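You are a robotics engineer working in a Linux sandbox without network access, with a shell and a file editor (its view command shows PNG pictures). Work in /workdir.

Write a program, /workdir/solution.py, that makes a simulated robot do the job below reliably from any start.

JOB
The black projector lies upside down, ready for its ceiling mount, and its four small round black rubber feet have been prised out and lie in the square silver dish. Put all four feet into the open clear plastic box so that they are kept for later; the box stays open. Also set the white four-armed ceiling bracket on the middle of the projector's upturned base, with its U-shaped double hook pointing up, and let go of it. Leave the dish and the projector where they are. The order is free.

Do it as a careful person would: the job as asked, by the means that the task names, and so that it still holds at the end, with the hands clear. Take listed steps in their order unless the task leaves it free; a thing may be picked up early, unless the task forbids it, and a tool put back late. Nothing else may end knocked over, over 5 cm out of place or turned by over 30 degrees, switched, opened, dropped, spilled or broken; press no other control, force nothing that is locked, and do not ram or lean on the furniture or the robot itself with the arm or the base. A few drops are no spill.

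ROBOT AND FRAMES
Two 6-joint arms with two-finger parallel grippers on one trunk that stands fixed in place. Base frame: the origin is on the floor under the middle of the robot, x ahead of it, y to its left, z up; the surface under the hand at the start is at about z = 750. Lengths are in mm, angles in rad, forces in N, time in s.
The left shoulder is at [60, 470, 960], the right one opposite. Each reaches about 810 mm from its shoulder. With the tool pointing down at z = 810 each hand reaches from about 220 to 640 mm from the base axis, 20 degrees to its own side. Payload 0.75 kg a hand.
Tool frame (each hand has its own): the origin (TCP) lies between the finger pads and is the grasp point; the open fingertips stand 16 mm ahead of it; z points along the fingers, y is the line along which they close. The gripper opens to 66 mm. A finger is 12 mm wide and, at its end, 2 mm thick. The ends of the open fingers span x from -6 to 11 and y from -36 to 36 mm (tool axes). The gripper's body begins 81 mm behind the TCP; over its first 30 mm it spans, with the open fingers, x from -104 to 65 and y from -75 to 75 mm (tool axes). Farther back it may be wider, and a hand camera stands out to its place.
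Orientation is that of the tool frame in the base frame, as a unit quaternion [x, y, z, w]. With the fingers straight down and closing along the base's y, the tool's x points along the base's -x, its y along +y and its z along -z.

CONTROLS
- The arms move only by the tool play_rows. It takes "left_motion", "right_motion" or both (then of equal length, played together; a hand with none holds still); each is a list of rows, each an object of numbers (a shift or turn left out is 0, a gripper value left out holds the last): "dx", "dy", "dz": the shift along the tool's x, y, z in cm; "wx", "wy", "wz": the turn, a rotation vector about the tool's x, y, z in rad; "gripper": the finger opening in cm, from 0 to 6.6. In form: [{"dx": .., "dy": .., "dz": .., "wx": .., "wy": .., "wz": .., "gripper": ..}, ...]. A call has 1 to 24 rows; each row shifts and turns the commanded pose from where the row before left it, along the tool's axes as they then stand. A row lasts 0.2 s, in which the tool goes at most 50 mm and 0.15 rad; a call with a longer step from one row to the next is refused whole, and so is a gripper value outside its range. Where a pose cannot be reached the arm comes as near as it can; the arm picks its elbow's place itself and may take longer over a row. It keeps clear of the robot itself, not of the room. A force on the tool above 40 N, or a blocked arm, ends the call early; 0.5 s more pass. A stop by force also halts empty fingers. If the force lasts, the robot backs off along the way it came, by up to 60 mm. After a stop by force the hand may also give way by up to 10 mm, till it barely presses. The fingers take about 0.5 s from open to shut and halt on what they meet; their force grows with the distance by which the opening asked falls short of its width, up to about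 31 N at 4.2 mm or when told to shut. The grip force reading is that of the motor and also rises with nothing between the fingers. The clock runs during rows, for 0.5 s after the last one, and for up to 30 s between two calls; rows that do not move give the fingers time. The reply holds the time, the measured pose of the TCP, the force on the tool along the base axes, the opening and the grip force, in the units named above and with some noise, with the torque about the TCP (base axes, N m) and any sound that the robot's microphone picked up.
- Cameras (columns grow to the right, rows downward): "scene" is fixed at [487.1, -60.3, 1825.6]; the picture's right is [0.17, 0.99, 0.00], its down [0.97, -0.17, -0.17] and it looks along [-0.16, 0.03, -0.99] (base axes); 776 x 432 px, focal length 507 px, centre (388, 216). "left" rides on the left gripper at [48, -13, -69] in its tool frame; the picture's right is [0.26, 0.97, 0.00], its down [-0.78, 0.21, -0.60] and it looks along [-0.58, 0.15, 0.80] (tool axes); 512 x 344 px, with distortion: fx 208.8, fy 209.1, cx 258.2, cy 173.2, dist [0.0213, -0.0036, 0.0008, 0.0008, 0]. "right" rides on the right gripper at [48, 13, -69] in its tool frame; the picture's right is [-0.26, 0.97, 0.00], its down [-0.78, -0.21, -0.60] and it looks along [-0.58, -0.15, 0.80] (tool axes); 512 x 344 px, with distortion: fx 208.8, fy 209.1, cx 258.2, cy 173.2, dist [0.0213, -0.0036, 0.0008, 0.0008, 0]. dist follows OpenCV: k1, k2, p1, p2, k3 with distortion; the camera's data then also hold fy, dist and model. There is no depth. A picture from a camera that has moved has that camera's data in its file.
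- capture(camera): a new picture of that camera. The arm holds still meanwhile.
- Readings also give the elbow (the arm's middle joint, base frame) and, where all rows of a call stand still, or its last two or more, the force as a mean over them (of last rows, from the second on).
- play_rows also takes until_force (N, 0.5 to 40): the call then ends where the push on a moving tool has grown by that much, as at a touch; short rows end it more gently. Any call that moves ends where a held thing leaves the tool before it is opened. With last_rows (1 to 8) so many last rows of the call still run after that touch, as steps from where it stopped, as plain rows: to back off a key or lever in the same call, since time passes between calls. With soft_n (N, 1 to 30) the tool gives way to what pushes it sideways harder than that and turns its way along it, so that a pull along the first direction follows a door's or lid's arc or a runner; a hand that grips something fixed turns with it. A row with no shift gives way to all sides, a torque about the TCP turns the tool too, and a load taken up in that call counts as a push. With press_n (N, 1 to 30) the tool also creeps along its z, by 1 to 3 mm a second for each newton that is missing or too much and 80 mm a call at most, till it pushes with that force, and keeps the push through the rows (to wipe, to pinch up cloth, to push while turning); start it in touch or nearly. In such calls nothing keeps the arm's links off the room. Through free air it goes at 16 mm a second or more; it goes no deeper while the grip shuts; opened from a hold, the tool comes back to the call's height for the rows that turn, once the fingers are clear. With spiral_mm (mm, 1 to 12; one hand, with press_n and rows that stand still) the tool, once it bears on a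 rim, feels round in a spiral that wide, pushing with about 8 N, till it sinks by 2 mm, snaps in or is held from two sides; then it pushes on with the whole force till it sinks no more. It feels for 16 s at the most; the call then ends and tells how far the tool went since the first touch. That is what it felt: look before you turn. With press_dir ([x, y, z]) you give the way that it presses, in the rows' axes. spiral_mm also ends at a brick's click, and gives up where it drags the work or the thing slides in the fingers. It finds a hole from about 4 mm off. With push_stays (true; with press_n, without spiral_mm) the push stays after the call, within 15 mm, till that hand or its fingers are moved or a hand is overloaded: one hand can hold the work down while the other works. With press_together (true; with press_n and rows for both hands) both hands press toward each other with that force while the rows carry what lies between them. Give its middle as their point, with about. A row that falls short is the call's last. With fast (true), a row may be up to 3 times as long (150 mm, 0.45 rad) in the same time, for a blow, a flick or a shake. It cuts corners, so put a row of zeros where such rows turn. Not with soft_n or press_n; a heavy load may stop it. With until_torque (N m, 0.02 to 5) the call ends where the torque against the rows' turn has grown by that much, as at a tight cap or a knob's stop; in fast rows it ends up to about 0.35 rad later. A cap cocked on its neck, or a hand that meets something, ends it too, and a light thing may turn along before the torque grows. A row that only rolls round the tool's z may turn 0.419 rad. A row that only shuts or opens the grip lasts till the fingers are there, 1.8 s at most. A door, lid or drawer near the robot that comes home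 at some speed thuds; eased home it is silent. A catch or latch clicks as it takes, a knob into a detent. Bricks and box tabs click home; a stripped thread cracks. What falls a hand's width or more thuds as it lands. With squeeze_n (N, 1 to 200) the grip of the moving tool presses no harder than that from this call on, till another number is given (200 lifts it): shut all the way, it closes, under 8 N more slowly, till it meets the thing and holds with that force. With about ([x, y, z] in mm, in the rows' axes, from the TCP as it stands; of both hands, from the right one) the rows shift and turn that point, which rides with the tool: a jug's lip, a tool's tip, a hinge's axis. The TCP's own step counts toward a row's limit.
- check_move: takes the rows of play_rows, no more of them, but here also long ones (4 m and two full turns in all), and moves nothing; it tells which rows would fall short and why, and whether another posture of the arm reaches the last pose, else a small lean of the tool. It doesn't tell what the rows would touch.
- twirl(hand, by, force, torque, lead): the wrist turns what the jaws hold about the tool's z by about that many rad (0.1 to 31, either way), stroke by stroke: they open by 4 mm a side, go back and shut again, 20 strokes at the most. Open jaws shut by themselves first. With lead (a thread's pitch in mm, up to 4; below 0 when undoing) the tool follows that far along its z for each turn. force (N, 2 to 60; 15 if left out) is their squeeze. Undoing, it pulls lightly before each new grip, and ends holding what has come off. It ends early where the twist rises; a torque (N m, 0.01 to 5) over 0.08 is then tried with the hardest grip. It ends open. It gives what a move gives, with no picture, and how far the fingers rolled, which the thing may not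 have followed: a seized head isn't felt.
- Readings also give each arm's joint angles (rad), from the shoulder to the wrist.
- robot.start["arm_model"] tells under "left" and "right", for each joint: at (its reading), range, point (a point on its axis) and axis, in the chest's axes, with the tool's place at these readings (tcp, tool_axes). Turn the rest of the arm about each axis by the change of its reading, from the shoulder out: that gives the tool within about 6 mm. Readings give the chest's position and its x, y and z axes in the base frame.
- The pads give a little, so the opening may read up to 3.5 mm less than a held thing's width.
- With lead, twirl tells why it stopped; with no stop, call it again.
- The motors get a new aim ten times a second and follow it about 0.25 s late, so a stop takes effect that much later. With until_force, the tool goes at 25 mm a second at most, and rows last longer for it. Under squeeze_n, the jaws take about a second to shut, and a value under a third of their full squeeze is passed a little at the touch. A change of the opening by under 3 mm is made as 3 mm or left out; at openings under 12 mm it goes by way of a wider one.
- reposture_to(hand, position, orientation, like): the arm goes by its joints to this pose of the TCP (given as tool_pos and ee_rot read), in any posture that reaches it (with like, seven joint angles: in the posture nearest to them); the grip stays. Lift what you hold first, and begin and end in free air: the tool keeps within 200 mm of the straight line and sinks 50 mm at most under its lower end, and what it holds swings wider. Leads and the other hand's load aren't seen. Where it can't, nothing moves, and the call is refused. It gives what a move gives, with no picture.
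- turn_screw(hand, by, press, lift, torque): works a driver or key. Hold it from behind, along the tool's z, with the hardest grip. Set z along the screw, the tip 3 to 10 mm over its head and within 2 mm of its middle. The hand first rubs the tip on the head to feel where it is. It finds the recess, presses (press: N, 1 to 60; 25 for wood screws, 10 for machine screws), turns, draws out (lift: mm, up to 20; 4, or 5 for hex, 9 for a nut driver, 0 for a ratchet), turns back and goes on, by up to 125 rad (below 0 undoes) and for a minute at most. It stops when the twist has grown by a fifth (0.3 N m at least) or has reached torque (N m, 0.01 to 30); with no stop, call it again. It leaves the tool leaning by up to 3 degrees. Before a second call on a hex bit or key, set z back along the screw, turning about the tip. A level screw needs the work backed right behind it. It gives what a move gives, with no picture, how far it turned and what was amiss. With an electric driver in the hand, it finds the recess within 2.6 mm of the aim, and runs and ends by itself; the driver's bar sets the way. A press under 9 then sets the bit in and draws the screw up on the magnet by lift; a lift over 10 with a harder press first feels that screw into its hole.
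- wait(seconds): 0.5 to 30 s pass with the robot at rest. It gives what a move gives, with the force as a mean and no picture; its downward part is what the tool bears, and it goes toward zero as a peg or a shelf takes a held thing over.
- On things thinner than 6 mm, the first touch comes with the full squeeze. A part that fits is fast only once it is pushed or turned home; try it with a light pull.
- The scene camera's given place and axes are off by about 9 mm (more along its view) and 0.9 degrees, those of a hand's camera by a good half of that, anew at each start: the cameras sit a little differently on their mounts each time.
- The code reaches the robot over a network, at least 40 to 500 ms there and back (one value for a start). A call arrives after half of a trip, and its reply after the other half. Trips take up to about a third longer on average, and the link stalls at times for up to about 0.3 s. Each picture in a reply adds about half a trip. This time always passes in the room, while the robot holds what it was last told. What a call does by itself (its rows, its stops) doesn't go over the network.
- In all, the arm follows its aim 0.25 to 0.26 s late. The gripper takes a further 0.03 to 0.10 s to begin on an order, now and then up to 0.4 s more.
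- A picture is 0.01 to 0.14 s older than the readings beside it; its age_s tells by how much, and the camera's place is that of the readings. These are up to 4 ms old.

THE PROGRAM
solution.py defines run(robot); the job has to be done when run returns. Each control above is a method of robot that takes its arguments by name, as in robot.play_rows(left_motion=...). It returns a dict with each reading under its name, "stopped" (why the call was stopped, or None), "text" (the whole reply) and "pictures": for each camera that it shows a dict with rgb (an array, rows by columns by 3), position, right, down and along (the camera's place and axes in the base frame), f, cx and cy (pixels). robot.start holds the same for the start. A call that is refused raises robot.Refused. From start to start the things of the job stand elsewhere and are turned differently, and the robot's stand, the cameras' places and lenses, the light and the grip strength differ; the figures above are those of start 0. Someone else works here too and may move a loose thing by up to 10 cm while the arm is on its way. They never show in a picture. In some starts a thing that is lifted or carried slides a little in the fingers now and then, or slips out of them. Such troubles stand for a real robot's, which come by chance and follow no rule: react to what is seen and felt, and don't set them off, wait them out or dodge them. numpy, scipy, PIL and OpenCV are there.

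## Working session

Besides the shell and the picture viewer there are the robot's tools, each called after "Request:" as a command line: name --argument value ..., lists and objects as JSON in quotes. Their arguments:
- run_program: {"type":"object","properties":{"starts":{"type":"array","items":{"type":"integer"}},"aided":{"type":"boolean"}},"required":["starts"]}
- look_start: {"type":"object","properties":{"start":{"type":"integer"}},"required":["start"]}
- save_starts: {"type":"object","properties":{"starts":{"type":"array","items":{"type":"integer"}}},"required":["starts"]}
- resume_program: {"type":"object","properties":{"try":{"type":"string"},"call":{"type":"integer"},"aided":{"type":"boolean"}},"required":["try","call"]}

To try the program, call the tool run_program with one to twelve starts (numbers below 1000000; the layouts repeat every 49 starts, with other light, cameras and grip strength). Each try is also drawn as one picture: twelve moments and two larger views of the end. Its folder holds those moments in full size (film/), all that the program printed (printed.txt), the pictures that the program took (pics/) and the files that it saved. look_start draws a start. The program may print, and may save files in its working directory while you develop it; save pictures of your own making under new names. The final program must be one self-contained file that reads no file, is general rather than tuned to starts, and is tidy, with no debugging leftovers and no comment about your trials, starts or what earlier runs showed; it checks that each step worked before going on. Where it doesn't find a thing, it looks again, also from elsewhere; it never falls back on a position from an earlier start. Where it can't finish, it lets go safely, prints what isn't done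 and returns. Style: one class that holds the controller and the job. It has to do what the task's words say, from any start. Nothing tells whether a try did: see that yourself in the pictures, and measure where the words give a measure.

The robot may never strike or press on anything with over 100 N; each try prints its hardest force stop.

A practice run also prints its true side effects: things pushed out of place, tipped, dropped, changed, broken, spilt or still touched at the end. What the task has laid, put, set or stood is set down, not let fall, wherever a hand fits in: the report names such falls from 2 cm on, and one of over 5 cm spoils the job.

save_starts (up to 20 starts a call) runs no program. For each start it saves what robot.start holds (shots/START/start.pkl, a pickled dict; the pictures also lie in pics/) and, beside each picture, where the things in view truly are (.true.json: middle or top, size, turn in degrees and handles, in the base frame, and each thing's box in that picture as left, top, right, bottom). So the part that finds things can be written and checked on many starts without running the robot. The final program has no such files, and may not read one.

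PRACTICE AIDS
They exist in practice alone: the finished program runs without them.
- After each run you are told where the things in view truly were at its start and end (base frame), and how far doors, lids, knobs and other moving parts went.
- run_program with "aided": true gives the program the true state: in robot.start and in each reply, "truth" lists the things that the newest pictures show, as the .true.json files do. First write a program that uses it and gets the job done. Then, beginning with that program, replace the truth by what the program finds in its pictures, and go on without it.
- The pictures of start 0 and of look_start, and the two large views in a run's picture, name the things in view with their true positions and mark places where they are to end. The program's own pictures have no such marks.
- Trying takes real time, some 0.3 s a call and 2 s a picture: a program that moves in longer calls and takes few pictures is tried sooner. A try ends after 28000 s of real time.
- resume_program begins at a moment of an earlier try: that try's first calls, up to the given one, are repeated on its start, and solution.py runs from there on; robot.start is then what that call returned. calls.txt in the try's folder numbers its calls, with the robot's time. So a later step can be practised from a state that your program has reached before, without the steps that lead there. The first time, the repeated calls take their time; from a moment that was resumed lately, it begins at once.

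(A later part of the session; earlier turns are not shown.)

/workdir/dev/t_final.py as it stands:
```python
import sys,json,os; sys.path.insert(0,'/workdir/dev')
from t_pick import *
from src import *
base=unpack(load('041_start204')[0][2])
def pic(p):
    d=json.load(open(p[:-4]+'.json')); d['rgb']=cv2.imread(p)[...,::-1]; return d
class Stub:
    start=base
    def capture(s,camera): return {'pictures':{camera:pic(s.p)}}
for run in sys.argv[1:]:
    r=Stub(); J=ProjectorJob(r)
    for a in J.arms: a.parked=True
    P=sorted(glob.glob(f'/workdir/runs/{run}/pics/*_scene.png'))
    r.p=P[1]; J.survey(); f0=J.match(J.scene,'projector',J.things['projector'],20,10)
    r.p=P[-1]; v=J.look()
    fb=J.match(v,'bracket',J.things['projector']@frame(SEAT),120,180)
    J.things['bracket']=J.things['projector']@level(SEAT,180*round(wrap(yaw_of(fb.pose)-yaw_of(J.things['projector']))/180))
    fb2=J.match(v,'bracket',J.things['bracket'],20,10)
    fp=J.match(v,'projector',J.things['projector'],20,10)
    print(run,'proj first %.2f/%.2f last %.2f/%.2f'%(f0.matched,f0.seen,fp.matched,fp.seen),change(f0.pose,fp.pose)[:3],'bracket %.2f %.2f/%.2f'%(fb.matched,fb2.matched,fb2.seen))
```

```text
truly, parts that move: first bracket arm slides from -46 (shut) to 24 (open) mm: 0 at the start, 0 to 0 on the way, -0 at the end; first arm pivot turns from -60 (shut) to 40 (open) degrees: 0 at the start, -1 to 0 on the way, -1 at the end; focus ring turns from 0 (shut) to 120 (open) degrees: 20 at the start, 20 to 20 on the way, 20 at the end; bracket yoke turns from 0 (shut) to 360 (open) degrees: 0 at the start, -0.1 to 3.2 on the way, 3.2 at the end; fourth arm pivot turns from -60 (shut) to 40 (open) degrees: -0 at the start, -0 to 0.3 on the way, 0.3 at the end; second arm pivot turns from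 -60 (shut) to 40 (open) degrees: 0 at the start, -0.1 to 1.1 on the way, 1.1 at the end; second bracket arm slides from -48 (shut) to 22 (open) mm: -0 at the start, -0.1 to -0 on the way, -0.1 at the end; fourth bracket arm slides from -48 (shut) to 22 (open) mm: 0 at the start, 0 to 0 on the way, 0 at the end

start 1007: the program ran to its end; ended at 326 s after 161 calls; force stops 0; side effects: none; picture: runs/052_start1007/film.png
truly, at the start (base frame, mm): rubber foot middle [312.0, 18.0, 756.0], turned -90.0 degrees; food box middle [353.0, -169.0, 780.0], turned -114.0 degrees; rubber foot middle [312.0, -18.0, 756.0], turned -90.0 degrees; rubber foot middle [348.0, 18.0, 756.0], turned -90.0 degrees; rubber foot middle [348.0, -18.0, 756.0], turned -90.0 degrees; ceiling bracket middle [560.0, -100.0, 775.0], turned -90.0 degrees; projector middle [438.0, 276.0, 810.0], turned -78.0 degrees; screw dish middle [330.0, 0.0, 756.0], turned -90.0 degrees; tilt foot middle [347.0, 240.0, 857.0], turned -78.0 degrees; focus ring middle [312.0, 166.0, 822.0], turned to 20.0 degrees (shut 0.0, open 120.0); lens cap middle [303.0, 164.0, 822.0], turned -78.0 degrees; first bracket arm middle [481.0, -85.0, 767.0], slid to 0.0 (shut -46.0, open 24.0); first arm pivot middle [502.0, -97.0, 774.0], turned to 0.0 degrees (shut -60.0, open 40.0); bracket yoke middle [560.0, -99.0, 792.0], turned to 0.0 degrees (shut 0.0, open 360.0); fourth arm pivot middle [563.0, -160.0, 774.0], turned to -0.0 degrees (shut -60.0, open 40.0); second arm pivot middle [557.0, -39.0, 774.0], turned to 0.0 degrees (shut -60.0, open 40.0)
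truly, at the end (base frame, mm): rubber foot middle [345.0, -157.0, 757.0], turned -135.0 degrees; food box middle [353.0, -169.0, 780.0], turned -114.0 degrees; rubber foot middle [352.0, -179.0, 757.0], turned -155.0 degrees; rubber foot middle [367.0, -150.0, 757.0], turned 79.0 degrees; ceiling bracket middle [452.0, 276.0, 889.0], turned 58.0 degrees; projector middle [438.0, 276.0, 810.0], turned -78.0 degrees; screw dish middle [330.0, 1.0, 756.0], turned -90.0 degrees; lid middle [380.0, -550.0, 763.0], turned -90.0 degrees; dust filter middle [438.0, 421.0, 817.0], turned -78.0 degrees; third bracket arm middle [398.0, 321.0, 884.0], slid to 0.0 (shut -34.0, open 36.0); third arm pivot middle [405.0, 310.0, 890.0], turned to 0.4 degrees (shut -60.0, open 40.0); fourth bracket arm middle [482.0, 354.0, 878.0], slid to 0.0 (shut -48.0, open 22.0); fourth arm pivot middle [482.0, 329.0, 885.0], turned to 0.1 degrees (shut -60.0, open 40.0); bracket yoke middle [452.0, 276.0, 906.0], turned to -0.2 degrees (shut 0.0, open 360.0); tilt foot middle [347.0, 240.0, 857.0], turned -78.0 degrees
truly, parts that move: focus ring turns from 0 (shut) to 120 (open) degrees: 20 at the start, 20 to 20 on the way, 20 at the end; first bracket arm slides from -46 (shut) to 24 (open) mm: 0 at the start, -0.1 to 0 on the way, -0.1 at the end; first arm pivot turns from -60 (shut) to 40 (open) degrees: 0 at the start, -0.5 to 0.7 on the way, -0 at the end; bracket yoke turns from 0 (shut) to 360 (open) degrees: 0 at the start, -0.5 to 0 on the way, -0.2 at the end; fourth arm pivot turns from -60 (shut) to 40 (open) degrees: -0 at the start, -0 to 0.3 on the way, 0.1 at the end; second arm pivot turns from -60 (shut) to 40 (open) degrees: 0 at the start, -0.2 to 0.9 on the way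, 0.9 at the end; second bracket arm slides from -48 (shut) to 22 (open) mm: -0 at the start, -0 to -0 on the way, -0 at the end; fourth bracket arm slides from -48 (shut) to 22 (open) mm: 0 at the start, 0 to 0 on the way, 0 at the end

start 1008: the program ran to its end; ended at 328 s after 158 calls; force stops 0; side effects: none; picture: runs/052_start1008/film.png
truly, at the start (base frame, mm): rubber foot middle [312.0, 18.0, 756.0], turned -90.0 degrees; food box middle [312.0, -230.0, 780.0], turned 168.0 degrees; rubber foot middle [312.0, -18.0, 756.0], turned -90.0 degrees; rubber foot middle [348.0, 18.0, 756.0], turned -90.0 degrees; rubber foot middle [348.0, -18.0, 756.0], turned -90.0 degrees; ceiling bracket middle [560.0, -100.0, 775.0], turned -90.0 degrees; projector middle [507.0, 298.0, 810.0], turned -110.0 degrees; screw dish middle [330.0, 0.0, 756.0], turned -90.0 degrees; focus ring middle [342.0, 270.0, 822.0], turned to 20.0 degrees (shut 0.0, open 120.0); lens cap middle [333.0, 274.0, 822.0], turned -110.0 degrees; tilt foot middle [411.0, 315.0, 857.0], turned -110.0 degrees; first bracket arm middle [481.0, -85.0, 767.0], slid to 0.0 (shut -46.0, open 24.0); first arm pivot middle [502.0, -97.0, 774.0], turned to 0.0 degrees (shut -60.0, open 40.0); bracket yoke middle [560.0, -100.0, 792.0], turned to 0.0 degrees (shut 0.0, open 360.0); fourth arm pivot middle [563.0, -161.0, 774.0], turned to -0.0 degrees (shut -60.0, open 40.0); second arm pivot middle [557.0, -40.0, 774.0], turned to 0.0 degrees (shut -60.0, open 40.0)
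truly, at the end (base frame, mm): food box middle [312.0, -230.0, 780.0], turned 168.0 degrees; ceiling bracket middle [524.0, 293.0, 889.0], turned 28.0 degrees; projector middle [507.0, 298.0, 810.0], turned -110.0 degrees; screw dish middle [332.0, -2.0, 756.0], turned -88.0 degrees; lid middle [380.0, -550.0, 763.0], turned -90.0 degrees; tilt foot middle [411.0, 315.0, 857.0], turned -110.0 degrees; third bracket arm middle [500.0, 358.0, 884.0], slid to -0.1 (shut -34.0, open 36.0); third arm pivot middle [500.0, 346.0, 890.0], turned to -0.7 degrees (shut -60.0, open 40.0); lens cap middle [333.0, 274.0, 822.0], turned -110.0 degrees; focus ring middle [342.0, 270.0, 822.0], turned to 20.0 degrees (shut 0.0, open 120.0); bracket yoke middle [524.0, 293.0, 906.0], turned to -0.9 degrees (shut 0.0, open 360.0); second arm pivot middle [471.0, 262.0, 890.0], turned to 0.3 degrees (shut -60.0, open 40.0); dust filter middle [583.0, 421.0, 817.0], turned -110.0 degrees
truly, parts that move: focus ring turns from 0 (shut) to 120 (open) degrees: 20 at the start, 20 to 20 on the way, 20 at the end; first bracket arm slides from -46 (shut) to 24 (open) mm: 0 at the start, 0 to 0 on the way, 0 at the end; first arm pivot turns from -60 (shut) to 40 (open) degrees: 0 at the start, -3.8 to 0 on the way, -2.4 at the end; bracket yoke turns from 0 (shut) to 360 (open) degrees: 0 at the start, -1.4 to 0.1 on the way, -0.9 at the end; fourth arm pivot turns from -60 (shut) to 40 (open) degrees: -0 at the start, -0 to 0.9 on the way, 0.5 at the end; second arm pivot turns from -60 (shut) to 40 (open) degrees: 0 at the start, -0.3 to 0.3 on the way, 0.3 at the end; second bracket arm slides from -48 (shut) to 22 (open) mm: -0 at the start, -0 to -0 on the way, -0 at the end; fourth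 bracket arm slides from -48 (shut) to 22 (open) mm: 0 at the start, 0 to 0 on the way, -0 at the end

start 1009: the program ran to its end; ended at 298 s after 159 calls; force stops 0; side effects: none; picture: runs/052_start1009/film.png
truly, at the start (base frame, mm): rubber foot middle [312.0, -32.0, 756.0], turned -90.0 degrees; food box middle [289.0, -365.0, 780.0], turned -85.0 degrees; rubber foot middle [312.0, -68.0, 756.0], turned -90.0 degrees; rubber foot middle [348.0, -32.0, 756.0], turned -90.0 degrees; rubber foot middle [348.0, -68.0, 756.0], turned -90.0 degrees; ceiling bracket middle [560.0, -150.0, 775.0], turned -90.0 degrees; projector middle [470.0, 236.0, 810.0], turned -115.0 degrees; screw dish middle [330.0, -50.0, 756.0], turned -90.0 degrees; focus ring middle [304.0, 223.0, 822.0], turned to 20.0 degrees (shut 0.0, open 120.0); lens cap middle [295.0, 227.0, 822.0], turned -115.0 degrees; first bracket arm middle [481.0, -135.0, 767.0], slid to 0.0 (shut -46.0, open 24.0); second bracket arm middle [544.0, -67.0, 767.0], slid to -0.0 (shut -48.0, open 22.0); first arm pivot middle [502.0, -147.0, 774.0], turned to 0.0 degrees (shut -60.0, open 40.0); dust filter middle [556.0, 352.0, 817.0], turned -115.0 degrees; second arm pivot middle [557.0, -90.0, 774.0], turned to 0.0 degrees (shut -60.0, open 40.0); bracket yoke middle [560.0, -150.0, 792.0], turned to 0.0 degrees (shut 0.0, open 360.0)
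truly, at the end (base frame, mm): food box middle [289.0, -365.0, 780.0], turned -85.0 degrees; rubber foot middle [291.0, -372.0, 757.0], turned -139.0 degrees; ceiling bracket middle [477.0, 236.0, 889.0], turned 21.0 degrees; projector middle [470.0, 236.0, 810.0], turned -115.0 degrees; screw dish middle [332.0, -47.0, 756.0], turned -90.0 degrees; lid middle [380.0, -600.0, 763.0], turned -90.0 degrees; third bracket arm middle [460.0, 303.0, 884.0], slid to -0.0 (shut -34.0, open 36.0); third arm pivot middle [459.0, 291.0, 891.0], turned to -0.3 degrees (shut -60.0, open 40.0); tilt foot middle [377.0, 262.0, 857.0], turned -115.0 degrees
truly, parts that move: focus ring turns from 0 (shut) to 120 (open) degrees: 20 at the start, 20 to 20 on the way, 20 at the end; first bracket arm slides from -46 (shut) to 24 (open) mm: 0 at the start, 0 to 0 on the way, 0 at the end; second bracket arm slides from -48 (shut) to 22 (open) mm: -0 at the start, -0 to -0 on the way, 0 at the end; first arm pivot turns from -60 (shut) to 40 (open) degrees: 0 at the start, 0 to 0.3 on the way, 0.1 at the end; second arm pivot turns from -60 (shut) to 40 (open) degrees: 0 at the start, -0.1 to 0.2 on the way, 0.2 at the end; bracket yoke turns from 0 (shut) to 360 (open) degrees: 0 at the start, -0.2 to 0.6 on the way, -0.2 at the end; fourth arm pivot turns from -60 (shut) to 40 (open) degrees: -0 at the start, -0.6 to -0 on the way, -0.6 at the end; fourth bracket arm slides from -48 (shut) to 22 (open) mm: 0 at the start, 0 to 0 on the way, -0 at the end

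start 1010: the program ran to its end; ended at 331 s after 160 calls; force stops 0; side effects: none; picture: runs/052_start1010/film.png
truly, at the start (base frame, mm): rubber foot middle [312.0, 18.0, 756.0], turned -90.0 degrees; food box middle [356.0, -303.0, 780.0], turned -23.0 degrees; rubber foot middle [312.0, -18.0, 756.0], turned -90.0 degrees; rubber foot middle [348.0, 18.0, 756.0], turned -90.0 degrees; rubber foot middle [348.0, -18.0, 756.0], turned -90.0 degrees; ceiling bracket middle [560.0, -100.0, 775.0], turned -90.0 degrees; projector middle [414.0, 406.0, 810.0], turned -46.0 degrees; screw dish middle [330.0, 0.0, 756.0], turned -90.0 degrees; lens cap middle [360.0, 239.0, 822.0], turned -46.0 degrees; focus ring middle [367.0, 246.0, 822.0], turned to 20.0 degrees (shut 0.0, open 120.0); tilt foot middle [357.0, 328.0, 857.0], turned -45.0 degrees; first bracket arm middle [481.0, -85.0, 767.0], slid to 0.0 (shut -46.0, open 24.0); first arm pivot middle [502.0, -97.0, 774.0], turned to 0.0 degrees (shut -60.0, open 40.0); bracket yoke middle [560.0, -99.0, 792.0], turned to 0.0 degrees (shut 0.0, open 360.0); fourth arm pivot middle [563.0, -160.0, 774.0], turned to -0.0 degrees (shut -60.0, open 40.0); second arm pivot middle [557.0, -39.0, 774.0], turned to 0.0 degrees (shut -60.0, open 40.0)
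truly, at the end (base frame, mm): food box middle [356.0, -303.0, 780.0], turned -23.0 degrees; ceiling bracket middle [426.0, 414.0, 889.0], turned -90.0 degrees; projector middle [414.0, 406.0, 810.0], turned -45.0 degrees; screw dish middle [339.0, -2.0, 756.0], turned -89.0 degrees; dust filter middle [336.0, 528.0, 817.0], turned -45.0 degrees; second bracket arm middle [410.0, 496.0, 878.0], slid to -0.0 (shut -48.0, open 22.0); first bracket arm middle [347.0, 429.0, 884.0], slid to -0.0 (shut -46.0, open 24.0); second arm pivot middle [423.0, 474.0, 885.0], turned to 0.7 degrees (shut -60.0, open 40.0); first arm pivot middle [368.0, 417.0, 890.0], turned to -0.4 degrees (shut -60.0, open 40.0); bracket yoke middle [427.0, 415.0, 906.0], turned to 0.4 degrees (shut 0.0, open 360.0); lid middle [380.0, -550.0, 763.0], turned -90.0 degrees; third arm pivot middle [484.0, 411.0, 885.0], turned to -0.5 degrees (shut -60.0, open 40.0); fourth arm pivot middle [429.0, 353.0, 890.0], turned to -0.2 degrees (shut -60.0, open 40.0); tilt foot middle [357.0, 328.0, 857.0], turned -45.0 degrees; third bracket arm middle [494.0, 404.0, 878.0], slid to 0.0 (shut -34.0, open 36.0); fourth bracket arm middle [441.0, 331.0, 884.0], slid to 0.0 (shut -48.0, open 22.0)
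truly, parts that move: focus ring turns from 0 (shut) to 120 (open) degrees: 20 at the start, 20 to 20 on the way, 20 at the end; first bracket arm slides from -46 (shut) to 24 (open) mm: 0 at the start, -0.1 to 0 on the way, -0 at the end; first arm pivot turns from -60 (shut) to 40 (open) degrees: 0 at the start, -1.2 to 0 on the way, -0.4 at the end; bracket yoke turns from 0 (shut) to 360 (open) degrees: 0 at the start, 0 to 2.3 on the way, 0.4 at the end; fourth arm pivot turns from -60 (shut) to 40 (open) degrees: -0 at the start, -0.2 to 0.5 on the way, -0.2 at the end; second arm pivot turns from -60 (shut) to 40 (open) degrees: 0 at the start, -0.2 to 0.7 on the way, 0.7 at the end; second bracket arm slides from -48 (shut) to 22 (open) mm: -0 at the start, -0 to -0 on the way, -0 at the end; fourth bracket arm slides from -48 (shut) to 22 (open) mm: 0 at the start, 0 to 0 on the way, 0 at the end

start 1011: the program ran to its end; ended at 355 s after 164 calls; force stops 0; side effects: none; picture: runs/052_start1011/film.png
truly, at the start (base frame, mm): rubber foot middle [362.0, -82.0, 756.0], turned -90.0 degrees; food box middle [368.0, -416.0, 780.0], turned -166.0 degrees; rubber foot middle [362.0, -118.0, 756.0], turned -90.0 degrees; rubber foot middle [398.0, -82.0, 756.0], turned -90.0 degrees; rubber foot middle [398.0, -118.0, 756.0], turned -90.0 degrees; ceiling bracket middle [610.0, -200.0, 775.0], turned -90.0 degrees; projector middle [574.0, 207.0, 810.0], turned -104.0 degrees; screw dish middle [380.0, -100.0, 756.0], turned -90.0 degrees; lens cap middle [404.0, 164.0, 822.0], turned -104.0 degrees; focus ring middle [413.0, 162.0, 822.0], turned to 20.0 degrees (shut 0.0, open 120.0); tilt foot middle [477.0, 214.0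, 857.0], turned -104.0 degrees; first bracket arm middle [531.0, -185.0, 767.0], slid to 0.0 (shut -46.0, open 24.0); second bracket arm middle [594.0, -117.0, 767.0], slid to -0.0 (shut -48.0, open 22.0); first arm pivot middle [552.0, -197.0, 774.0], turned to 0.0 degrees (shut -60.0, open 40.0); second arm pivot middle [607.0, -140.0, 774.0], turned to 0.0 degrees (shut -60.0, open 40.0); bracket yoke middle [610.0, -200.0, 792.0], turned to 0.0 degrees (shut 0.0, open 360.0)
truly, at the end (base frame, mm): rubber foot middle [343.0, -415.0, 757.0], turned 143.0 degrees; food box middle [368.0, -416.0, 780.0], turned -166.0 degrees; rubber foot middle [374.0, -407.0, 757.0], turned 145.0 degrees; rubber foot middle [393.0, -411.0, 757.0], turned 146.0 degrees; rubber foot middle [364.0, -425.0, 757.0], turned 146.0 degrees; ceiling bracket middle [587.0, 205.0, 889.0], turned 33.0 degrees; projector middle [574.0, 207.0, 810.0], turned -104.0 degrees; screw dish middle [380.0, -100.0, 756.0], turned -90.0 degrees; lid middle [430.0, -650.0, 763.0], turned -90.0 degrees
truly, parts that move: focus ring turns from 0 (shut) to 120 (open) degrees: 20 at the start, 20 to 20 on the way, 20 at the end; first bracket arm slides from -46 (shut) to 24 (open) mm: 0 at the start, 0 to 0 on the way, 0 at the end; second bracket arm slides from -48 (shut) to 22 (open) mm: -0 at the start, -0 to -0 on the way, 0 at the end; first arm pivot turns from -60 (shut) to 40 (open) degrees: 0 at the start, -0.4 to 0.6 on the way, 0 at the end; second arm pivot turns from -60 (shut) to 40 (open) degrees: 0 at the start, -0.1 to 0.8 on the way, 0.8 at the end; bracket yoke turns from 0 (shut) to 360 (open) degrees: 0 at the start, -1.3 to 0.2 on the way, -1.3 at the end; fourth arm pivot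 turns from -60 (shut) to 40 (open) degrees: -0 at the start, -0.3 to 0.1 on the way, -0.3 at the end; fourth bracket arm slides from -48 (shut) to 22 (open) mm: 0 at the start, 0 to 0 on the way, 0 at the end
```

```bash
cd /workdir && for r in $(ls runs | grep ^052); do echo "== $r: $(cat runs/$r/printed.txt | tr '\n' '|' | cut -c1-300)"; done; cat dev/ends.py; OMP_NUM_THREADS=1 python dev/ends.py $(ls runs | grep ^052)
```

```text
== 052_start1000: 
== 052_start1001: 
== 052_start1002: 
== 052_start1003: 
== 052_start1004: 
== 052_start1005: 
== 052_start1006: 
== 052_start1007: 
== 052_start1008: 
== 052_start1009: 
== 052_start1010: 
== 052_start1011: 
import sys; sys.argv,runs=sys.argv[:1],sys.argv[1:]
sys.path.insert(0,'/workdir/dev')
from t_final import *
tiles=[]
for run in runs:
    r=Stub(); J=ProjectorJob(r)
    for a in J.arms: a.parked=True
    A=sorted(glob.glob(f'/workdir/runs/{run}/pics/*.png')); P=[p for p in A if p.endswith('scene.png')]
    r.p=P[1]; J.survey(); d0=J.things['dish']; s=''
    for p in P[2:]:
        r.p=p; f=J.match(J.look(),'dish',d0,40,20)
        if f.matched>.7: s+=' %s:%.0f'%(os.path.basename(p)[:3],np.linalg.norm(change(d0,f.pose)[:2]))
    print(run,'dish shift',s)
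    first=[i for i,p in enumerate(A) if p in P and int(os.path.basename(p)[:3])>80][0]
    box=cv2.resize(cv2.imread(A[first-1])[0:300,76:436],(288,240))
    r.p=P[-1]; v=J.look(); c=J.project(v,apply(J.things['projector'],SEAT)); h=int(v.focal[0]*.22)
    pr=cv2.resize(cv2.getRectSubPix(cv2.imread(P[-1]),(2*h,2*h),tuple(map(float,c))),(240,240),interpolation=cv2.INTER_CUBIC)
    t=np.hstack([box,pr]); cv2.putText(t,run,(4,18),0,.6,(0,255,255),1); tiles.append(t)
if len(tiles)%2: tiles.append(0*tiles[0])
cv2.imwrite('/tmp/m.png',np.vstack([np.hstack(tiles[i:i+2]) for i in range(0,len(tiles),2)]))
052_start1000 dish shift  142:6 148:6 191:6 193:6 203:6
052_start1001 dish shift  134:2 139:2 150:2 180:2 182:2 189:2
052_start1002 dish shift  142:2 147:2 170:1 184:2 186:2 194:2 198:2 204:2 206:2 215:2 219:2 227:2 229:2 239:2
052_start1003 dish shift  135:3 140:3 148:3 179:3 181:3 193:3
052_start1004 dish shift  135:2 140:2 178:2 180:2 190:2
052_start1005 dish shift  138:1 143:1 165:1 179:1 181:1 191:1
052_start1006 dish shift  137:1 142:1 180:1 182:1 193:1
052_start1007 dish shift  139:1 143:1 182:1 184:1 192:1
052_start1008 dish shift  135:3 140:3 178:3 180:3 190:3
052_start1009 dish shift  134:4 139:4 179:4 181:4 189:4
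052_start1010 dish shift  137:9 142:9 181:9 183:9 192:9
052_start1011 dish shift  140:0 146:0 172:1 176:1 186:0 188:0 198:0
```

View /tmp/m.png

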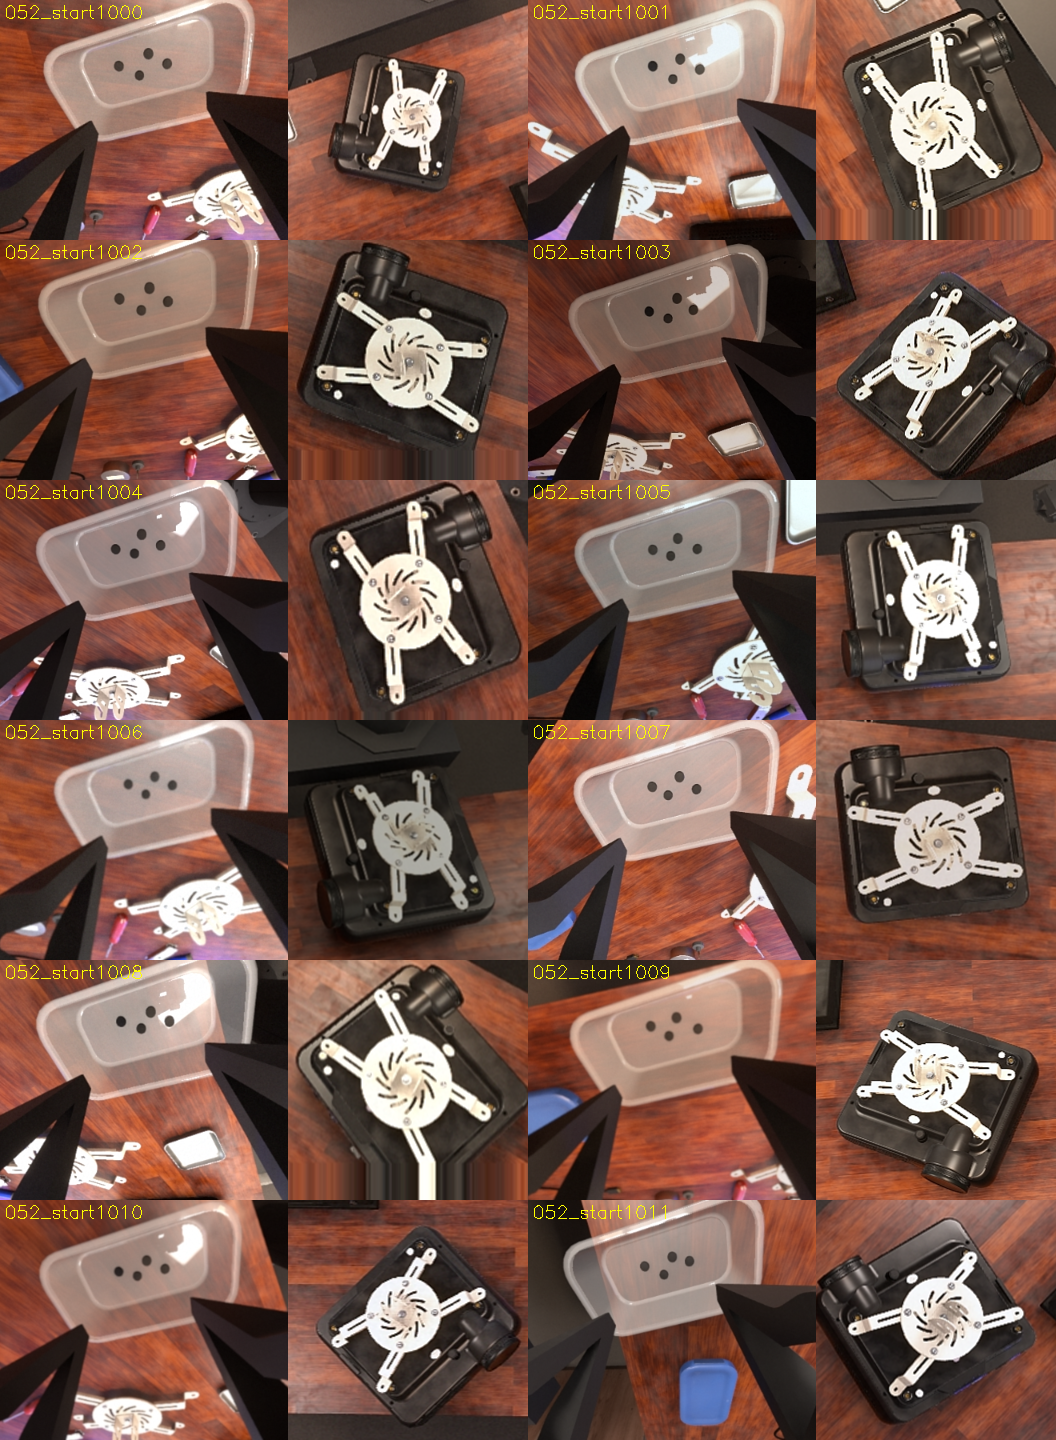

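```bash
cd /workdir; sed -n 118,210p runs/052_start1002/calls.txt | cut -c1-150
```

```text
118 241.9 s play_rows
119 244.1 s play_rows
120 245.6 s play_rows
121 248.7 s play_rows
122 253.8 s play_rows
123 254.1 s capture
124 257.1 s play_rows
125 259.8 s play_rows
126 262.4 s play_rows
127 262.8 s capture
128 265.1 s play_rows
129 267.2 s play_rows
130 269.6 s play_rows
131 271.9 s play_rows
132 274.2 s play_rows
133 276.4 s play_rows
134 278.8 s play_rows
135 281.2 s play_rows
136 286.9 s play_rows
137 288.2 s play_rows
138 288.5 s capture
139 303.3 s play_rows
140 303.6 s capture
141 306.6 s play_rows
142 307.0 s capture
143 309.5 s play_rows
144 311.8 s play_rows
145 314.1 s play_rows
146 315.5 s play_rows
147 320.1 s play_rows
148 326.0 s play_rows
149 330.4 s play_rows
150 330.8 s capture
151 333.5 s play_rows
152 333.9 s capture
153 336.1 s play_rows
154 338.2 s play_rows
155 340.3 s play_rows
156 342.4 s play_rows
157 344.7 s play_rows
158 347.2 s play_rows
159 351.2 s play_rows
160 351.6 s capture
161 365.1 s play_rows
162 365.4 s capture
163 369.0 s play_rows
164 369.3 s capture
165 371.9 s play_rows
166 374.1 s play_rows
167 376.1 s play_rows
168 378.4 s play_rows
169 380.1 s play_rows
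170 380.5 s capture
171 382.8 s play_rows
172 383.2 s capture
173 385.4 s play_rows
174 387.4 s play_rows
175 389.1 s play_rows
176 391.2 s play_rows
177 393.3 s play_rows
178 394.7 s play_rows
179 397.2 s play_rows
180 401.3 s play_rows
181 401.6 s capture
182 415.2 s play_rows
183 415.5 s capture
184 418.9 s play_rows
185 419.2 s capture
186 421.9 s play_rows
187 424.1 s play_rows
188 425.8 s play_rows
189 427.5 s play_rows
190 429.0 s play_rows
191 431.3 s play_rows
192 433.1 s play_rows
193 433.4 s capture
194 435.7 s play_rows
195 436.1 s capture
196 438.0 s play_rows
197 440.1 s play_rows
198 441.7 s play_rows
199 443.6 s play_rows
200 445.5 s play_rows
201 447.6 s play_rows
202 449.0 s play_rows
203 451.6 s play_rows
204 455.7 s play_rows
205 456.0 s capture
```

View /workdir/runs/052_start1002/film.png

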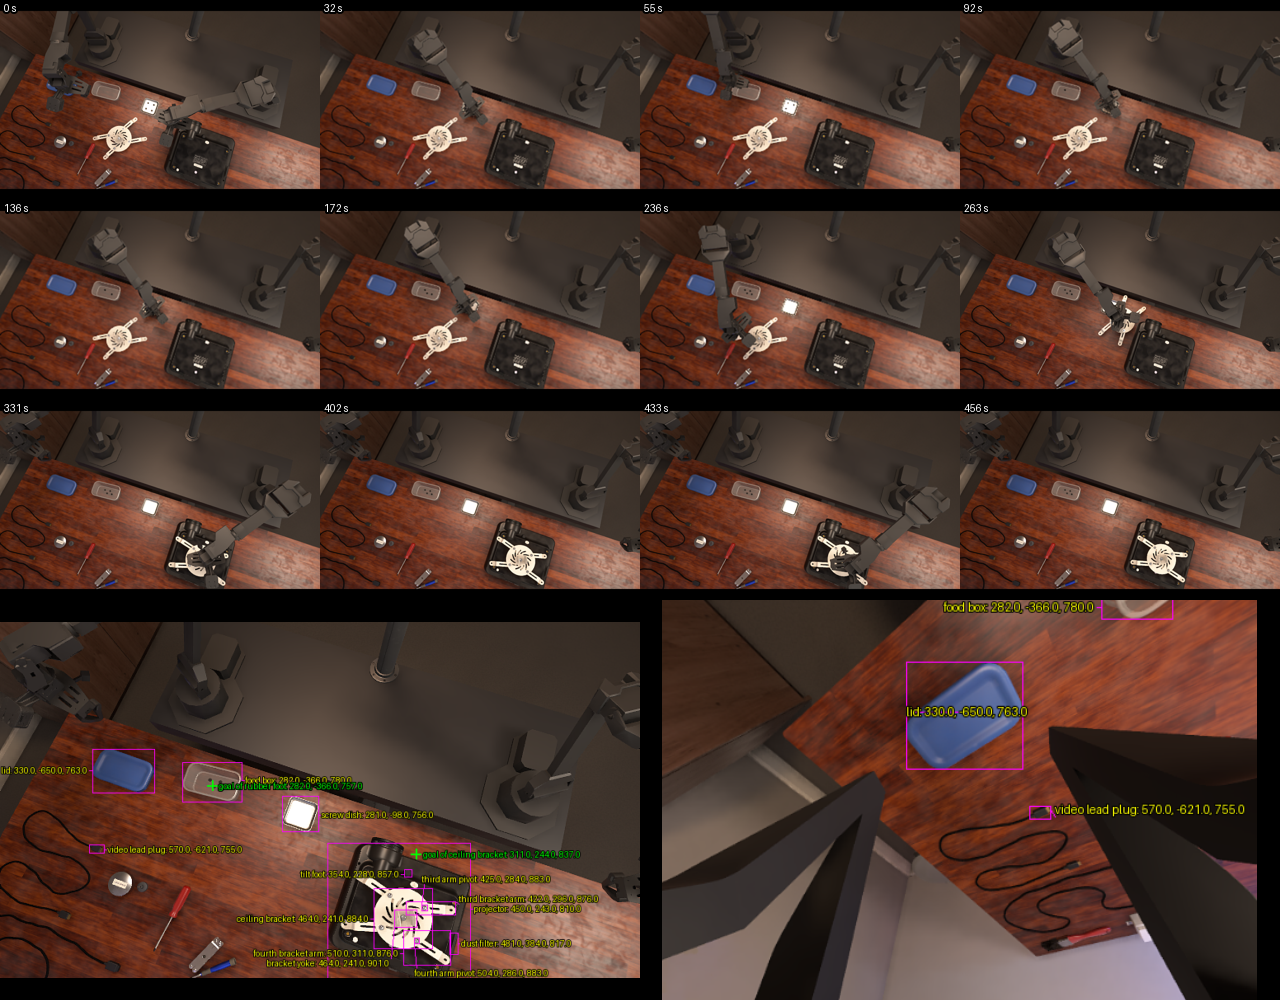

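```bash
cd /workdir && grep -n "    def \|# ---" src.py | sed -n 55,200p
```

```text
493:    def overhead(self, view, image, ground):
498:    def edges_in(self, view, pose, points, tangents):
503:    def fit_edges(self, view, image, points, tangents, pose, spread, bloom=0.0):
505:        def moved(by):
529:    def find_mount(self, view):
555:    def hide_fingers(self, view):
566:    def hide_arms(self, view):
572:    # ------------------------------------------------------------------ finding things
575:    def outline(length, width, radius, pose, wall=0.0, spacing=5.0):
587:    def build_models(self):
610:    def silhouette(view, model, pose):
617:    def search(self, view, image, model, guess, reach, swing):
636:    def sensitivity(self, view, pose):
644:    def match(self, view, name, guess, reach, swing=180):
657:    def slot(self, name):
661:    def learn(self, view, name, fit, height):
687:    def observe(self, view, name, around=None):
711:    def survey(self):
718:    def find(self, *names):
730:    def look_at(self, arm, point, sight, yaw, opening=None):
744:    def inspect(self, arm, name, sight, yaw, opening=None):
756:    def peaks(spots, score, least):
762:    def sharpness(self, view, spots, outline):
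773:    def black_spots(self, view, ground, step):
787:    def pale_spots(self, view, ground, step):
805:    def feet_in(self, view, centre, reach):
821:    # ------------------------------------------------------------------ the feet
823:    def nearest_arm(self, *points):
826:    def in_box(self, foot):
829:    def foot_grasp(self, arm, foot):
845:    def pick_foot(self, arm, foot):
865:    def look_closely(self, arm, foot):
880:    def cornered(self, foot):
883:    def draw_out(self, arm, foot):
901:    def pinch(self, arm, grasp):
917:    def turned(self, arm, height, turn):
922:    def lift_foot(self, arm):
929:    def peel(self, arm, push):
939:    def box_yaw(self, arm):
944:    def free_spot(self, view):
951:    def put_foot(self, arm):
972:    def count_feet(self, arm):
983:    def loose_feet(self, view, centre, reach):
989:    def feet_to_fetch(self):
1006:    def stow_foot(self):
1021:    # ------------------------------------------------------------------ the bracket
1023:    def bare_wood(self, ground):
1039:    def standing_risk(self, places):
1058:    def holding_cost(self, arm, poses):
1064:    def plan_carry(self, under_way=None):
1105:    def take_bracket(self, leg):
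1131:    def carry_over(self, arm, goal):
1138:    def carry_bracket(self, leg):
1162:    def bracket_seated(self):
1167:    def move_bracket(self):
1182:    # ------------------------------------------------------------------ the job
1184:    def repeat(self, step, times, *args):
1189:    def run(self):
```

```bash
cd /workdir && sed -n 1021,1209p src.py; cat dev/t_final.py | head -40; cat dev/sheet.py
```

```text
    # ------------------------------------------------------------------ the bracket

    def bare_wood(self, ground):
        """Where the scene picture shows the table with nothing on it but the things of the job, and its near edge."""
        redness, seen = self.overhead(self.scene, self.scene.redness, ground)
        grey = np.median(redness[self.within("projector", ground)])
        wood = np.median(redness[seen & (redness > grey + 0.15)])
        share = cv2.medianBlur((redness - grey) / (wood - grey), 3)
        bare = np.uint8(seen & (share > 0.35) & (share < 1.6))
        edge = (bare.mean(1) > 0.3).argmax()
        bare[:edge + 2] = 1
        covered = apply(self.things["bracket"], self.models["bracket"].edges[:, :3])
        bare[cKDTree(self.cast(self.scene, covered, TABLE)).query(ground)[0] < 18] = 1
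        for name, k, top in self.blocks(BLOCKS):
            for height in (TABLE, top):
                bare[self.outside(name, self.cast(self.scene, ground, height), k) < 14] = 1
        return bare, ground[edge, 0, 0]

    def standing_risk(self, places):
        """How risky it is to stand the bracket on the table at each of these poses; it may straddle the dish."""
        step, half, rim = 4.0, 125, 10.5
        bare, table_edge = self.bare_wood(self.ground(MIDDLE, half, step))
        room = step * cv2.distanceTransform(bare, cv2.DIST_L2, 5)
        arms = np.vstack([ARM_HOLES + along * unit(ARM_HOLES - ARM_ROOTS) for along in (1, -12, -24, -42)])
        disc = self.outline(121, 121, 60.5, frame(), spacing=30)[:, :2]
        risk = np.zeros(len(places))
        for part, over_dish in ((arms[:-4], 8.0), (np.vstack([arms[-4:], disc]), 0.7)):
            open_ = np.isfinite(risk)
            points = apply(places[open_], np.pad(part, ((0, 0), (0, 1))))
            clearance = np.minimum(self.gap(points, ("box", "projector")) - rim - 5,
                                   points[..., 0] - max(table_edge, TRUNK_FRONT + 30)).min(1)
            unknown = self.sample(room, (points - MIDDLE)[..., 1::-1] / step + half).min(1) - rim
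            beside_dish = 2 * self.shortfall((self.outside("dish", points).min(1) - rim - 1) / 20)
            risk[open_] += (3 * self.shortfall(clearance / 25) + 4 * self.shortfall(np.maximum(unknown, 0) / 26)
                            + np.minimum(beside_dish, over_dish))
        return risk

    def holding_cost(self, arm, poses):
        cost = self.strain(arm, poses)
        able = np.isfinite(cost)
        cost[able] += 3 * self.crowding(poses[able], WIDE, ("box", "projector"))
        return cost

    def plan_carry(self, under_way=None):
        """The first leg of the cheapest way to the projector, which may pass the bracket on by way of the table.

        A leg has an arm, a hold (the hand's pose in the bracket's frame), the place to which the bracket is slid before
        it is lifted, and its goal. A leg under way keeps its arm and hold. Gives None where there is no way.
        """
        x, y, yaw = combinations(np.arange(240, 640, 9), np.arange(-200, 201, 9), np.arange(0, 360, 6))
        rests = level(np.stack([x, y, 0 * x + TABLE], 1), yaw)
        reaches = np.array([self.reach(arm, rests) for arm in self.arms])
        rests = rests[(reaches.min(0) < 670) & (reaches.max(0) < 730)]
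        risk = self.standing_risk(rests)
        askew = np.arange(0, 360, 6)
        ends = np.vstack([self.things["projector"] @ level(SEAT, askew), rests[np.isfinite(risk)]])
        turning = 1 - ends[:, :3, 0] @ self.things["bracket"][:3, 0]
        risk = np.r_[np.minimum(np.abs(wrap(askew, 180)) / 8, 1), risk[np.isfinite(risk)]] + turning / 20

        lengths = np.arange(0, 161, 10)
        shifts = apply(level((0, 0, 0), np.arange(0, 360, 20)), np.outer(lengths, [1, 0, 0]))
        slid = frame(shifts.reshape(-1, 3)) @ self.things["bracket"]
        sliding = self.standing_risk(slid).reshape(shifts.shape[:2]) + 1 + lengths / 80
        sliding = np.maximum.accumulate(np.where(lengths > 0, sliding, 0), axis=1).ravel()

        legs = []
        for arm in self.arms:
            for yaw, lean in zip(*combinations([HOOK_YAW, HOOK_YAW + 180], np.arange(0, 56, 5))):
                hold = self.hand_pose(HOOK_GRIP, yaw, lean, grip=TIP - [0, 0, 10])
                holding, lifting = self.holding_cost(arm, ends @ hold), self.lifting_strain(arm, ends @ hold)
                here = self.holding_cost(arm, slid @ hold)
                starting = sliding + np.maximum(here[0], here) + self.lifting_strain(arm, slid @ hold)
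                legs.append(SimpleNamespace(
                    number=len(legs), arm=arm, hold=hold, slid=slid[starting.argmin()], starting=starting.min(),
                    taking=1.3 * (holding + lifting), ending=holding + lifting / 3 + risk + 2 + (lean / 46) ** 8))
        remaining = np.where(np.arange(len(ends)) < len(askew), 0, np.inf)
        for _ in range(2):
            remaining = np.min([remaining] + [leg.taking + (leg.ending + remaining).min() for leg in legs], 0)
        for leg in legs:
            leg.goal = ends[(leg.ending + remaining).argmin()]
            leg.cost = (leg.ending + remaining).min() + (0 if under_way else leg.starting)
        best = legs[under_way.number] if under_way else min(legs, key=lambda leg: leg.cost)
        return best if np.isfinite(best.cost) else None

    def take_bracket(self, leg):
        """Grips the bracket across both plates of its hook, if it is still where the plan had it, and slides it."""
        arm, planned = leg.arm, self.things["bracket"]
        if not self.inspect(arm, "bracket", (-60, 0, 150), yaw_of(planned @ leg.hold @ DOWN), WIDE):
            return False
        grasp = self.things["bracket"] @ leg.hold
        if (np.linalg.norm(change(planned, self.things["bracket"]) * [1, 1, 1, 0, 0, 200]) > 40
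                or self.best_pose(arm, grasp[None], 0, WIDE, ("box", "projector")) is None):
            return False
        self.travel(arm, raised(grasp, 50))
        self.settle(arm, raised(grasp, 50), 3.0)
        fit = self.match(self.look(), "bracket", self.things["bracket"], 120, 45)
        if fit.matched > 0.3 and np.linalg.norm(change(self.things["bracket"], fit.pose)[:2]) > 12:
            return False
        self.lower(arm, grasp)
        self.settle(arm, grasp, 2.0)
        slide = frame((leg.slid - planned)[:3, 3])
        if abs(self.grip(arm, 0) - HOOK_WIDTH) > 4:
            self.let_go(arm)
            return False
        if slide[:3, 3].any():
            self.move(arm, slide @ grasp, speed=4.0, free=False)
            self.things["bracket"] = frame((self.tool(arm) - grasp)[:3, 3] * [1, 1, 0]) @ self.things["bracket"]
        arm.taken_at = self.tool(arm)
        return self.holds_bracket(arm)

    def carry_over(self, arm, goal):
        """Lifts the held bracket and carries it over what stands between, till it hangs a little above its goal."""
        points = [*self.hand_points(WIDE), *apply(self.carried(arm), self.models["bracket"].edges[::3, :3])]
        for pose in self.overpass(arm, goal, points, ("box", "projector")):
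            self.move(arm, pose, speed=16.0)
            self.settle(arm, pose, 4.0)

    def carry_bracket(self, leg):
        """Carries the held bracket along a leg, lines it up under the scene camera and sets it down."""
        arm, carried = leg.arm, self.carried(leg.arm)
        for _ in range(3):
            self.carry_over(arm, leg.goal @ leg.hold)
            view, before = self.look(), dict(self.things)
            if not any([self.observe(view, name) and np.linalg.norm(change(before[name], self.things[name])[:2]) > 15
                        for name in ("projector", "box", "dish")]):
                break
            leg = self.plan_carry(leg)
            if leg is None:
                raise InterruptedError("there is no place left for the bracket")
        self.lower(arm, raised(leg.goal @ leg.hold, 25))
        hanging = self.tool(arm) @ carried
        fit = self.match(self.look(), "bracket", hanging, 30, 15)
        if fit.matched > 0.25:
            carried = np.linalg.inv(self.tool(arm)) @ level((*fit.pose[:2, 3], hanging[2, 3]), yaw_of(fit.pose))
        goal = leg.goal @ np.linalg.inv(carried)
        self.settle(arm, raised(goal, 18), 2.5)
        self.touch_down(arm, goal, 2, 0.016)
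        self.things["bracket"] = leg.goal
        self.doubt[self.slot("bracket"), self.slot("bracket")] += [1e4, 1e4, 1]
        self.let_go(arm)

    def bracket_seated(self):
        if "projector" not in self.things or "bracket" not in self.things:
            return False
        return np.linalg.norm(change(self.things["projector"] @ frame(SEAT), self.things["bracket"])[:3]) < 9

    def move_bracket(self):
        """Moves the bracket one leg nearer to its seat; tells whether there is no leg left to do."""
        needed = ["bracket"] if self.bracket_seated() else ["bracket", "projector"]
        if not self.find(*needed):
            return True
        self.seated = self.bracket_seated()
        leg = None if self.seated else self.plan_carry()
        if leg and self.take_bracket(leg):
            try:
                self.carry_bracket(leg)
            except InterruptedError:
                leg.arm.caution *= 3
                raise
        return leg is None

    # ------------------------------------------------------------------ the job

    def repeat(self, step, times, *args):
        for _ in range(times):
            if self.attempt(step, *args):
                break

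    def run(self):
        for arm in self.arms:
            self.sync(arm, self.inverse(arm, self.tool(arm), bent=True))
        self.repeat(self.find, 3, *BLOCKS)
        can_stow = "dish" in self.things and "box" in self.things
        if can_stow:
            self.repeat(self.stow_foot, 4 * FEET)
        self.repeat(self.move_bracket, 12)
        if can_stow and self.feet_in_box < FEET:
            self.tried_spots.clear()
            self.repeat(self.stow_foot, 2 * FEET)
        for arm in self.arms:
            self.attempt(self.park, arm)
        if self.feet_in_box < FEET:
            print(f"Not done: only {self.feet_in_box} of {FEET} rubber feet were seen in the box.")
        if not self.seated:
            print("Not done: the bracket was not seen on the middle of the projector.")


def run(robot):
    ProjectorJob(robot).run()
import sys,json,os; sys.path.insert(0,'/workdir/dev')
from t_pick import *
from src import *
base=unpack(load('041_start204')[0][2])
def pic(p):
    d=json.load(open(p[:-4]+'.json')); d['rgb']=cv2.imread(p)[...,::-1]; return d
class Stub:
    start=base
    def capture(s,camera): return {'pictures':{camera:pic(s.p)}}
for run in sys.argv[1:]:
    r=Stub(); J=ProjectorJob(r)
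    for a in J.arms: a.parked=True
    P=sorted(glob.glob(f'/workdir/runs/{run}/pics/*_scene.png'))
    r.p=P[1]; J.survey(); f0=J.match(J.scene,'projector',J.things['projector'],20,10)
    r.p=P[-1]; v=J.look()
    fb=J.match(v,'bracket',J.things['projector']@frame(SEAT),120,180)
    J.things['bracket']=J.things['projector']@level(SEAT,180*round(wrap(yaw_of(fb.pose)-yaw_of(J.things['projector']))/180))
    fb2=J.match(v,'bracket',J.things['bracket'],20,10)
    fp=J.match(v,'projector',J.things['projector'],20,10)
    print(run,'proj first %.2f/%.2f last %.2f/%.2f'%(f0.matched,f0.seen,fp.matched,fp.seen),change(f0.pose,fp.pose)[:3],'bracket %.2f %.2f/%.2f'%(fb.matched,fb2.matched,fb2.seen))
import sys,cv2,numpy as np,glob
run=sys.argv[1]; ims=[]
for n in sys.argv[2:]:
    p=glob.glob(f'/workdir/runs/{run}/pics/{int(n):03d}_*.png')[0]
    im=cv2.resize(cv2.imread(p),(512,344)); cv2.putText(im,n,(4,16),0,.6,(0,255,255),1); ims.append(im)
while len(ims)%3: ims.append(0*ims[0])
cv2.imwrite('/tmp/m.png',np.vstack([np.hstack(ims[i:i+3]) for i in range(0,len(ims),3)]))
```

```bash
cd /workdir && sed -n 634,755p src.py; ls runs/052_start1002/pics/*.png | sed 's/.*\///' | tail -75 | tr '\n' ' '
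```

```text
        return best[1]

    def sensitivity(self, view, pose):
        """How each of the filter's errors would seem to move a thing at this pose in this picture."""
        effect, error = np.zeros((6, len(self.doubt))), self.errors[view.index]
        for k, nudge in enumerate(1e-4 * np.eye(6)):
            seems = view.pose @ np.linalg.inv(self.camera_pose(view, error + nudge)) @ pose
            effect[:, 6 * view.index + k] = change(pose, seems) * 1e4
        return effect

    def match(self, view, name, guess, reach, swing=180):
        """Searches for a thing round a guess and fits its outline, leaving out what the bracket covers of it."""
        model = SimpleNamespace(**vars(self.models[name]))
        if name == "projector":
            model.edges = model.edges[self.outside("bracket", apply(guess, model.edges[:, :3])) > 5]
        view.pose = self.camera_pose(view, self.errors[view.index])
        image = model.pale * view.pale - model.grey * view.redness
        pose = self.search(view, image, model, guess, reach, swing)
        effect = self.sensitivity(view, pose)
        spread = effect @ self.doubt @ effect.T + np.diag([10, 10, 1.5, 0.01, 0.01, 0.1]) ** 2
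        points, normals = self.silhouette(view, model, pose)
        return self.fit_edges(view, image, points, np.cross([0, 0, 1], normals), pose, spread, 0.4 if view.arm else 0.2)

    def slot(self, name):
        """Where the filter keeps a thing's x, y and turn."""
        return self.errors.size + 3 * list(BLOCKS).index(name) + np.arange(3)

    def learn(self, view, name, fit, height):
        """Takes a sighting into the filter. A thing that is not where it was has been moved, and starts afresh."""
        slot = self.slot(name)
        noise = fit.noise + np.diag([0.7, 0.7, 1.0, 0.01, 0.01, 0.005]) ** 2 * (1 if view.arm else 4)
        fresh = level((*fit.pose[:2, 3], height), yaw_of(fit.pose))
        for before, drift in [(self.things.get(name), 1.5), (fresh, 100)][name not in self.things:]:
            self.doubt[slot, slot] += np.square([drift, drift, drift / 100])
            effect = self.sensitivity(view, before)
            effect[np.ix_([0, 1, 5], slot)] = before[:3, :3].T
            surprise, spread = change(before, fit.pose), effect @ self.doubt @ effect.T + noise
            oddness = surprise @ np.linalg.solve(spread, surprise)
            if oddness < 20:
                break
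        gain = self.doubt @ effect.T @ np.linalg.inv(spread)
        step = gain @ surprise
        self.doubt -= gain @ spread @ gain.T
        self.errors += step[:self.errors.size].reshape(self.errors.shape)
        self.things[name] = before
        for other, (x, y, turn) in zip(BLOCKS, step[self.errors.size:].reshape(-1, 3)):
            if other in self.things:
                self.things[other] = frame((x, y, 0)) @ self.things[other] @ frame(turn=(0, 0, turn))
        view.pose = self.camera_pose(view, self.errors[view.index])
        if view.arm:
            joints = 6 * view.index + np.arange(6)
            self.doubt[joints, joints] += np.square([0.001, 0.001, 0.002, 0.003, 0.003, 0.003])

    def observe(self, view, name, around=None):
        """Looks for a thing in a picture, first where it was, and notes where it is; tells whether it was seen."""
        guesses = [(self.things[name], reach) for reach in (20, 140)] if name in self.things else []
        if around is not None:
            guesses.append((frame(around), 250 if view.arm else 560))
            if name == "bracket" and "projector" in self.things:
                guesses.append((self.things["projector"] @ frame(SEAT), 120))
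        rivals = {"dish", "box", "projector"} - {name} if name in FLOORS else ()
        # Even in full view the projector loses its outline where it overhangs the table.
        best, share = None, 0.45 if name == "projector" and around is not None else 0.6
        for guess, reach in guesses:
            near = reach < 50
            fit = self.match(view, name, guess, reach, 10 if near else 180)
            needed = max(0.25 if near else 0.35, share * fit.seen)
            if fit.matched < needed or any(self.within(rival, fit.pose[:3, 3]) for rival in rivals):
                continue
            if best is None or fit.matched > best[0].matched + 0.05:
                best = fit, guess[2, 3]
                if fit.matched > max(0.4, 0.8 * fit.seen):
                    break
        if best:
            self.learn(view, name, *best)
        return best is not None

    def survey(self):
        """Clears the view and finds the things with the scene camera; gives the names of those it saw."""
        for arm in self.arms:
            self.park(arm)
        self.scene = self.look()
        return [name for name in ("projector", "box", "dish", "bracket") if self.observe(self.scene, name, MIDDLE)]

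    def find(self, *names):
        """Finds the things with the scene camera, or else with the hands' cameras; tells whether all were seen."""
        missing = set(names) - set(self.survey())
        if missing:
            missing -= set(self.survey())
        for place in MIDDLE + np.outer([-100, -300, 100, 300], [0, 1, 0]):
            if missing:
                arm = self.nearest_arm(place)
                view = self.look_at(arm, place, (-120, 0, 230), self.heading(arm, place), WIDE)
                missing = {name for name in missing if not (view and self.observe(view, name, place))}
        return not missing

    def look_at(self, arm, point, sight, yaw, opening=None):
        """A picture with `point` at the place `sight` of the tool frame and the hand turned near to yaw, or None."""
        for other in self.arms:
            if other is not arm:
                self.park(other)
        turns, leans = combinations(np.arange(-180, 180, 15), np.arange(0, 41, 5))
        poses = self.hand_pose(point, yaw + turns, leans, self.heading(arm, point), sight)
        cost = np.abs(turns) / 60 + leans / 20
        pose = self.best_pose(arm, poses, cost, opening or self.opening(arm), self.things)
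        if pose is None:
            return None
        self.travel(arm, pose, opening)
        return self.look(arm)

    def inspect(self, arm, name, sight, yaw, opening=None):
        """Finds a thing with a hand's camera, if need be from other sides; gives the picture that shows it, or None."""
        for turn in (0, 40, -40):
            point = self.things[name][:3, 3] + [0, 0, self.models[name].top]
            view = self.look_at(arm, point, sight, yaw + turn, opening)
            if view and arm.mount_share > 0 and self.observe(view, name):
                return view
            if turn or not self.observe(self.look(), name):
                self.survey()
        return None

    @staticmethod
000_left.png 000_right.png 000_scene.png 007_scene.png 010_right.png 012_right.png 030_right.png 032_right.png 043_right.png 045_right.png 048_right.png 065_right.png 067_right.png 078_right.png 080_right.png 096_right.png 098_right.png 108_right.png 111_right.png 128_right.png 131_right.png 140_right.png 142_scene.png 145_right.png 147_scene.png 154_scene.png 158_scene.png 170_scene.png 172_left.png 175_scene.png 184_scene.png 186_scene.png 194_scene.png 196_left.png 198_scene.png 204_scene.png 206_scene.png 215_scene.png 217_left.png 219_scene.png 227_scene.png 229_scene.png 239_scene.png 
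```

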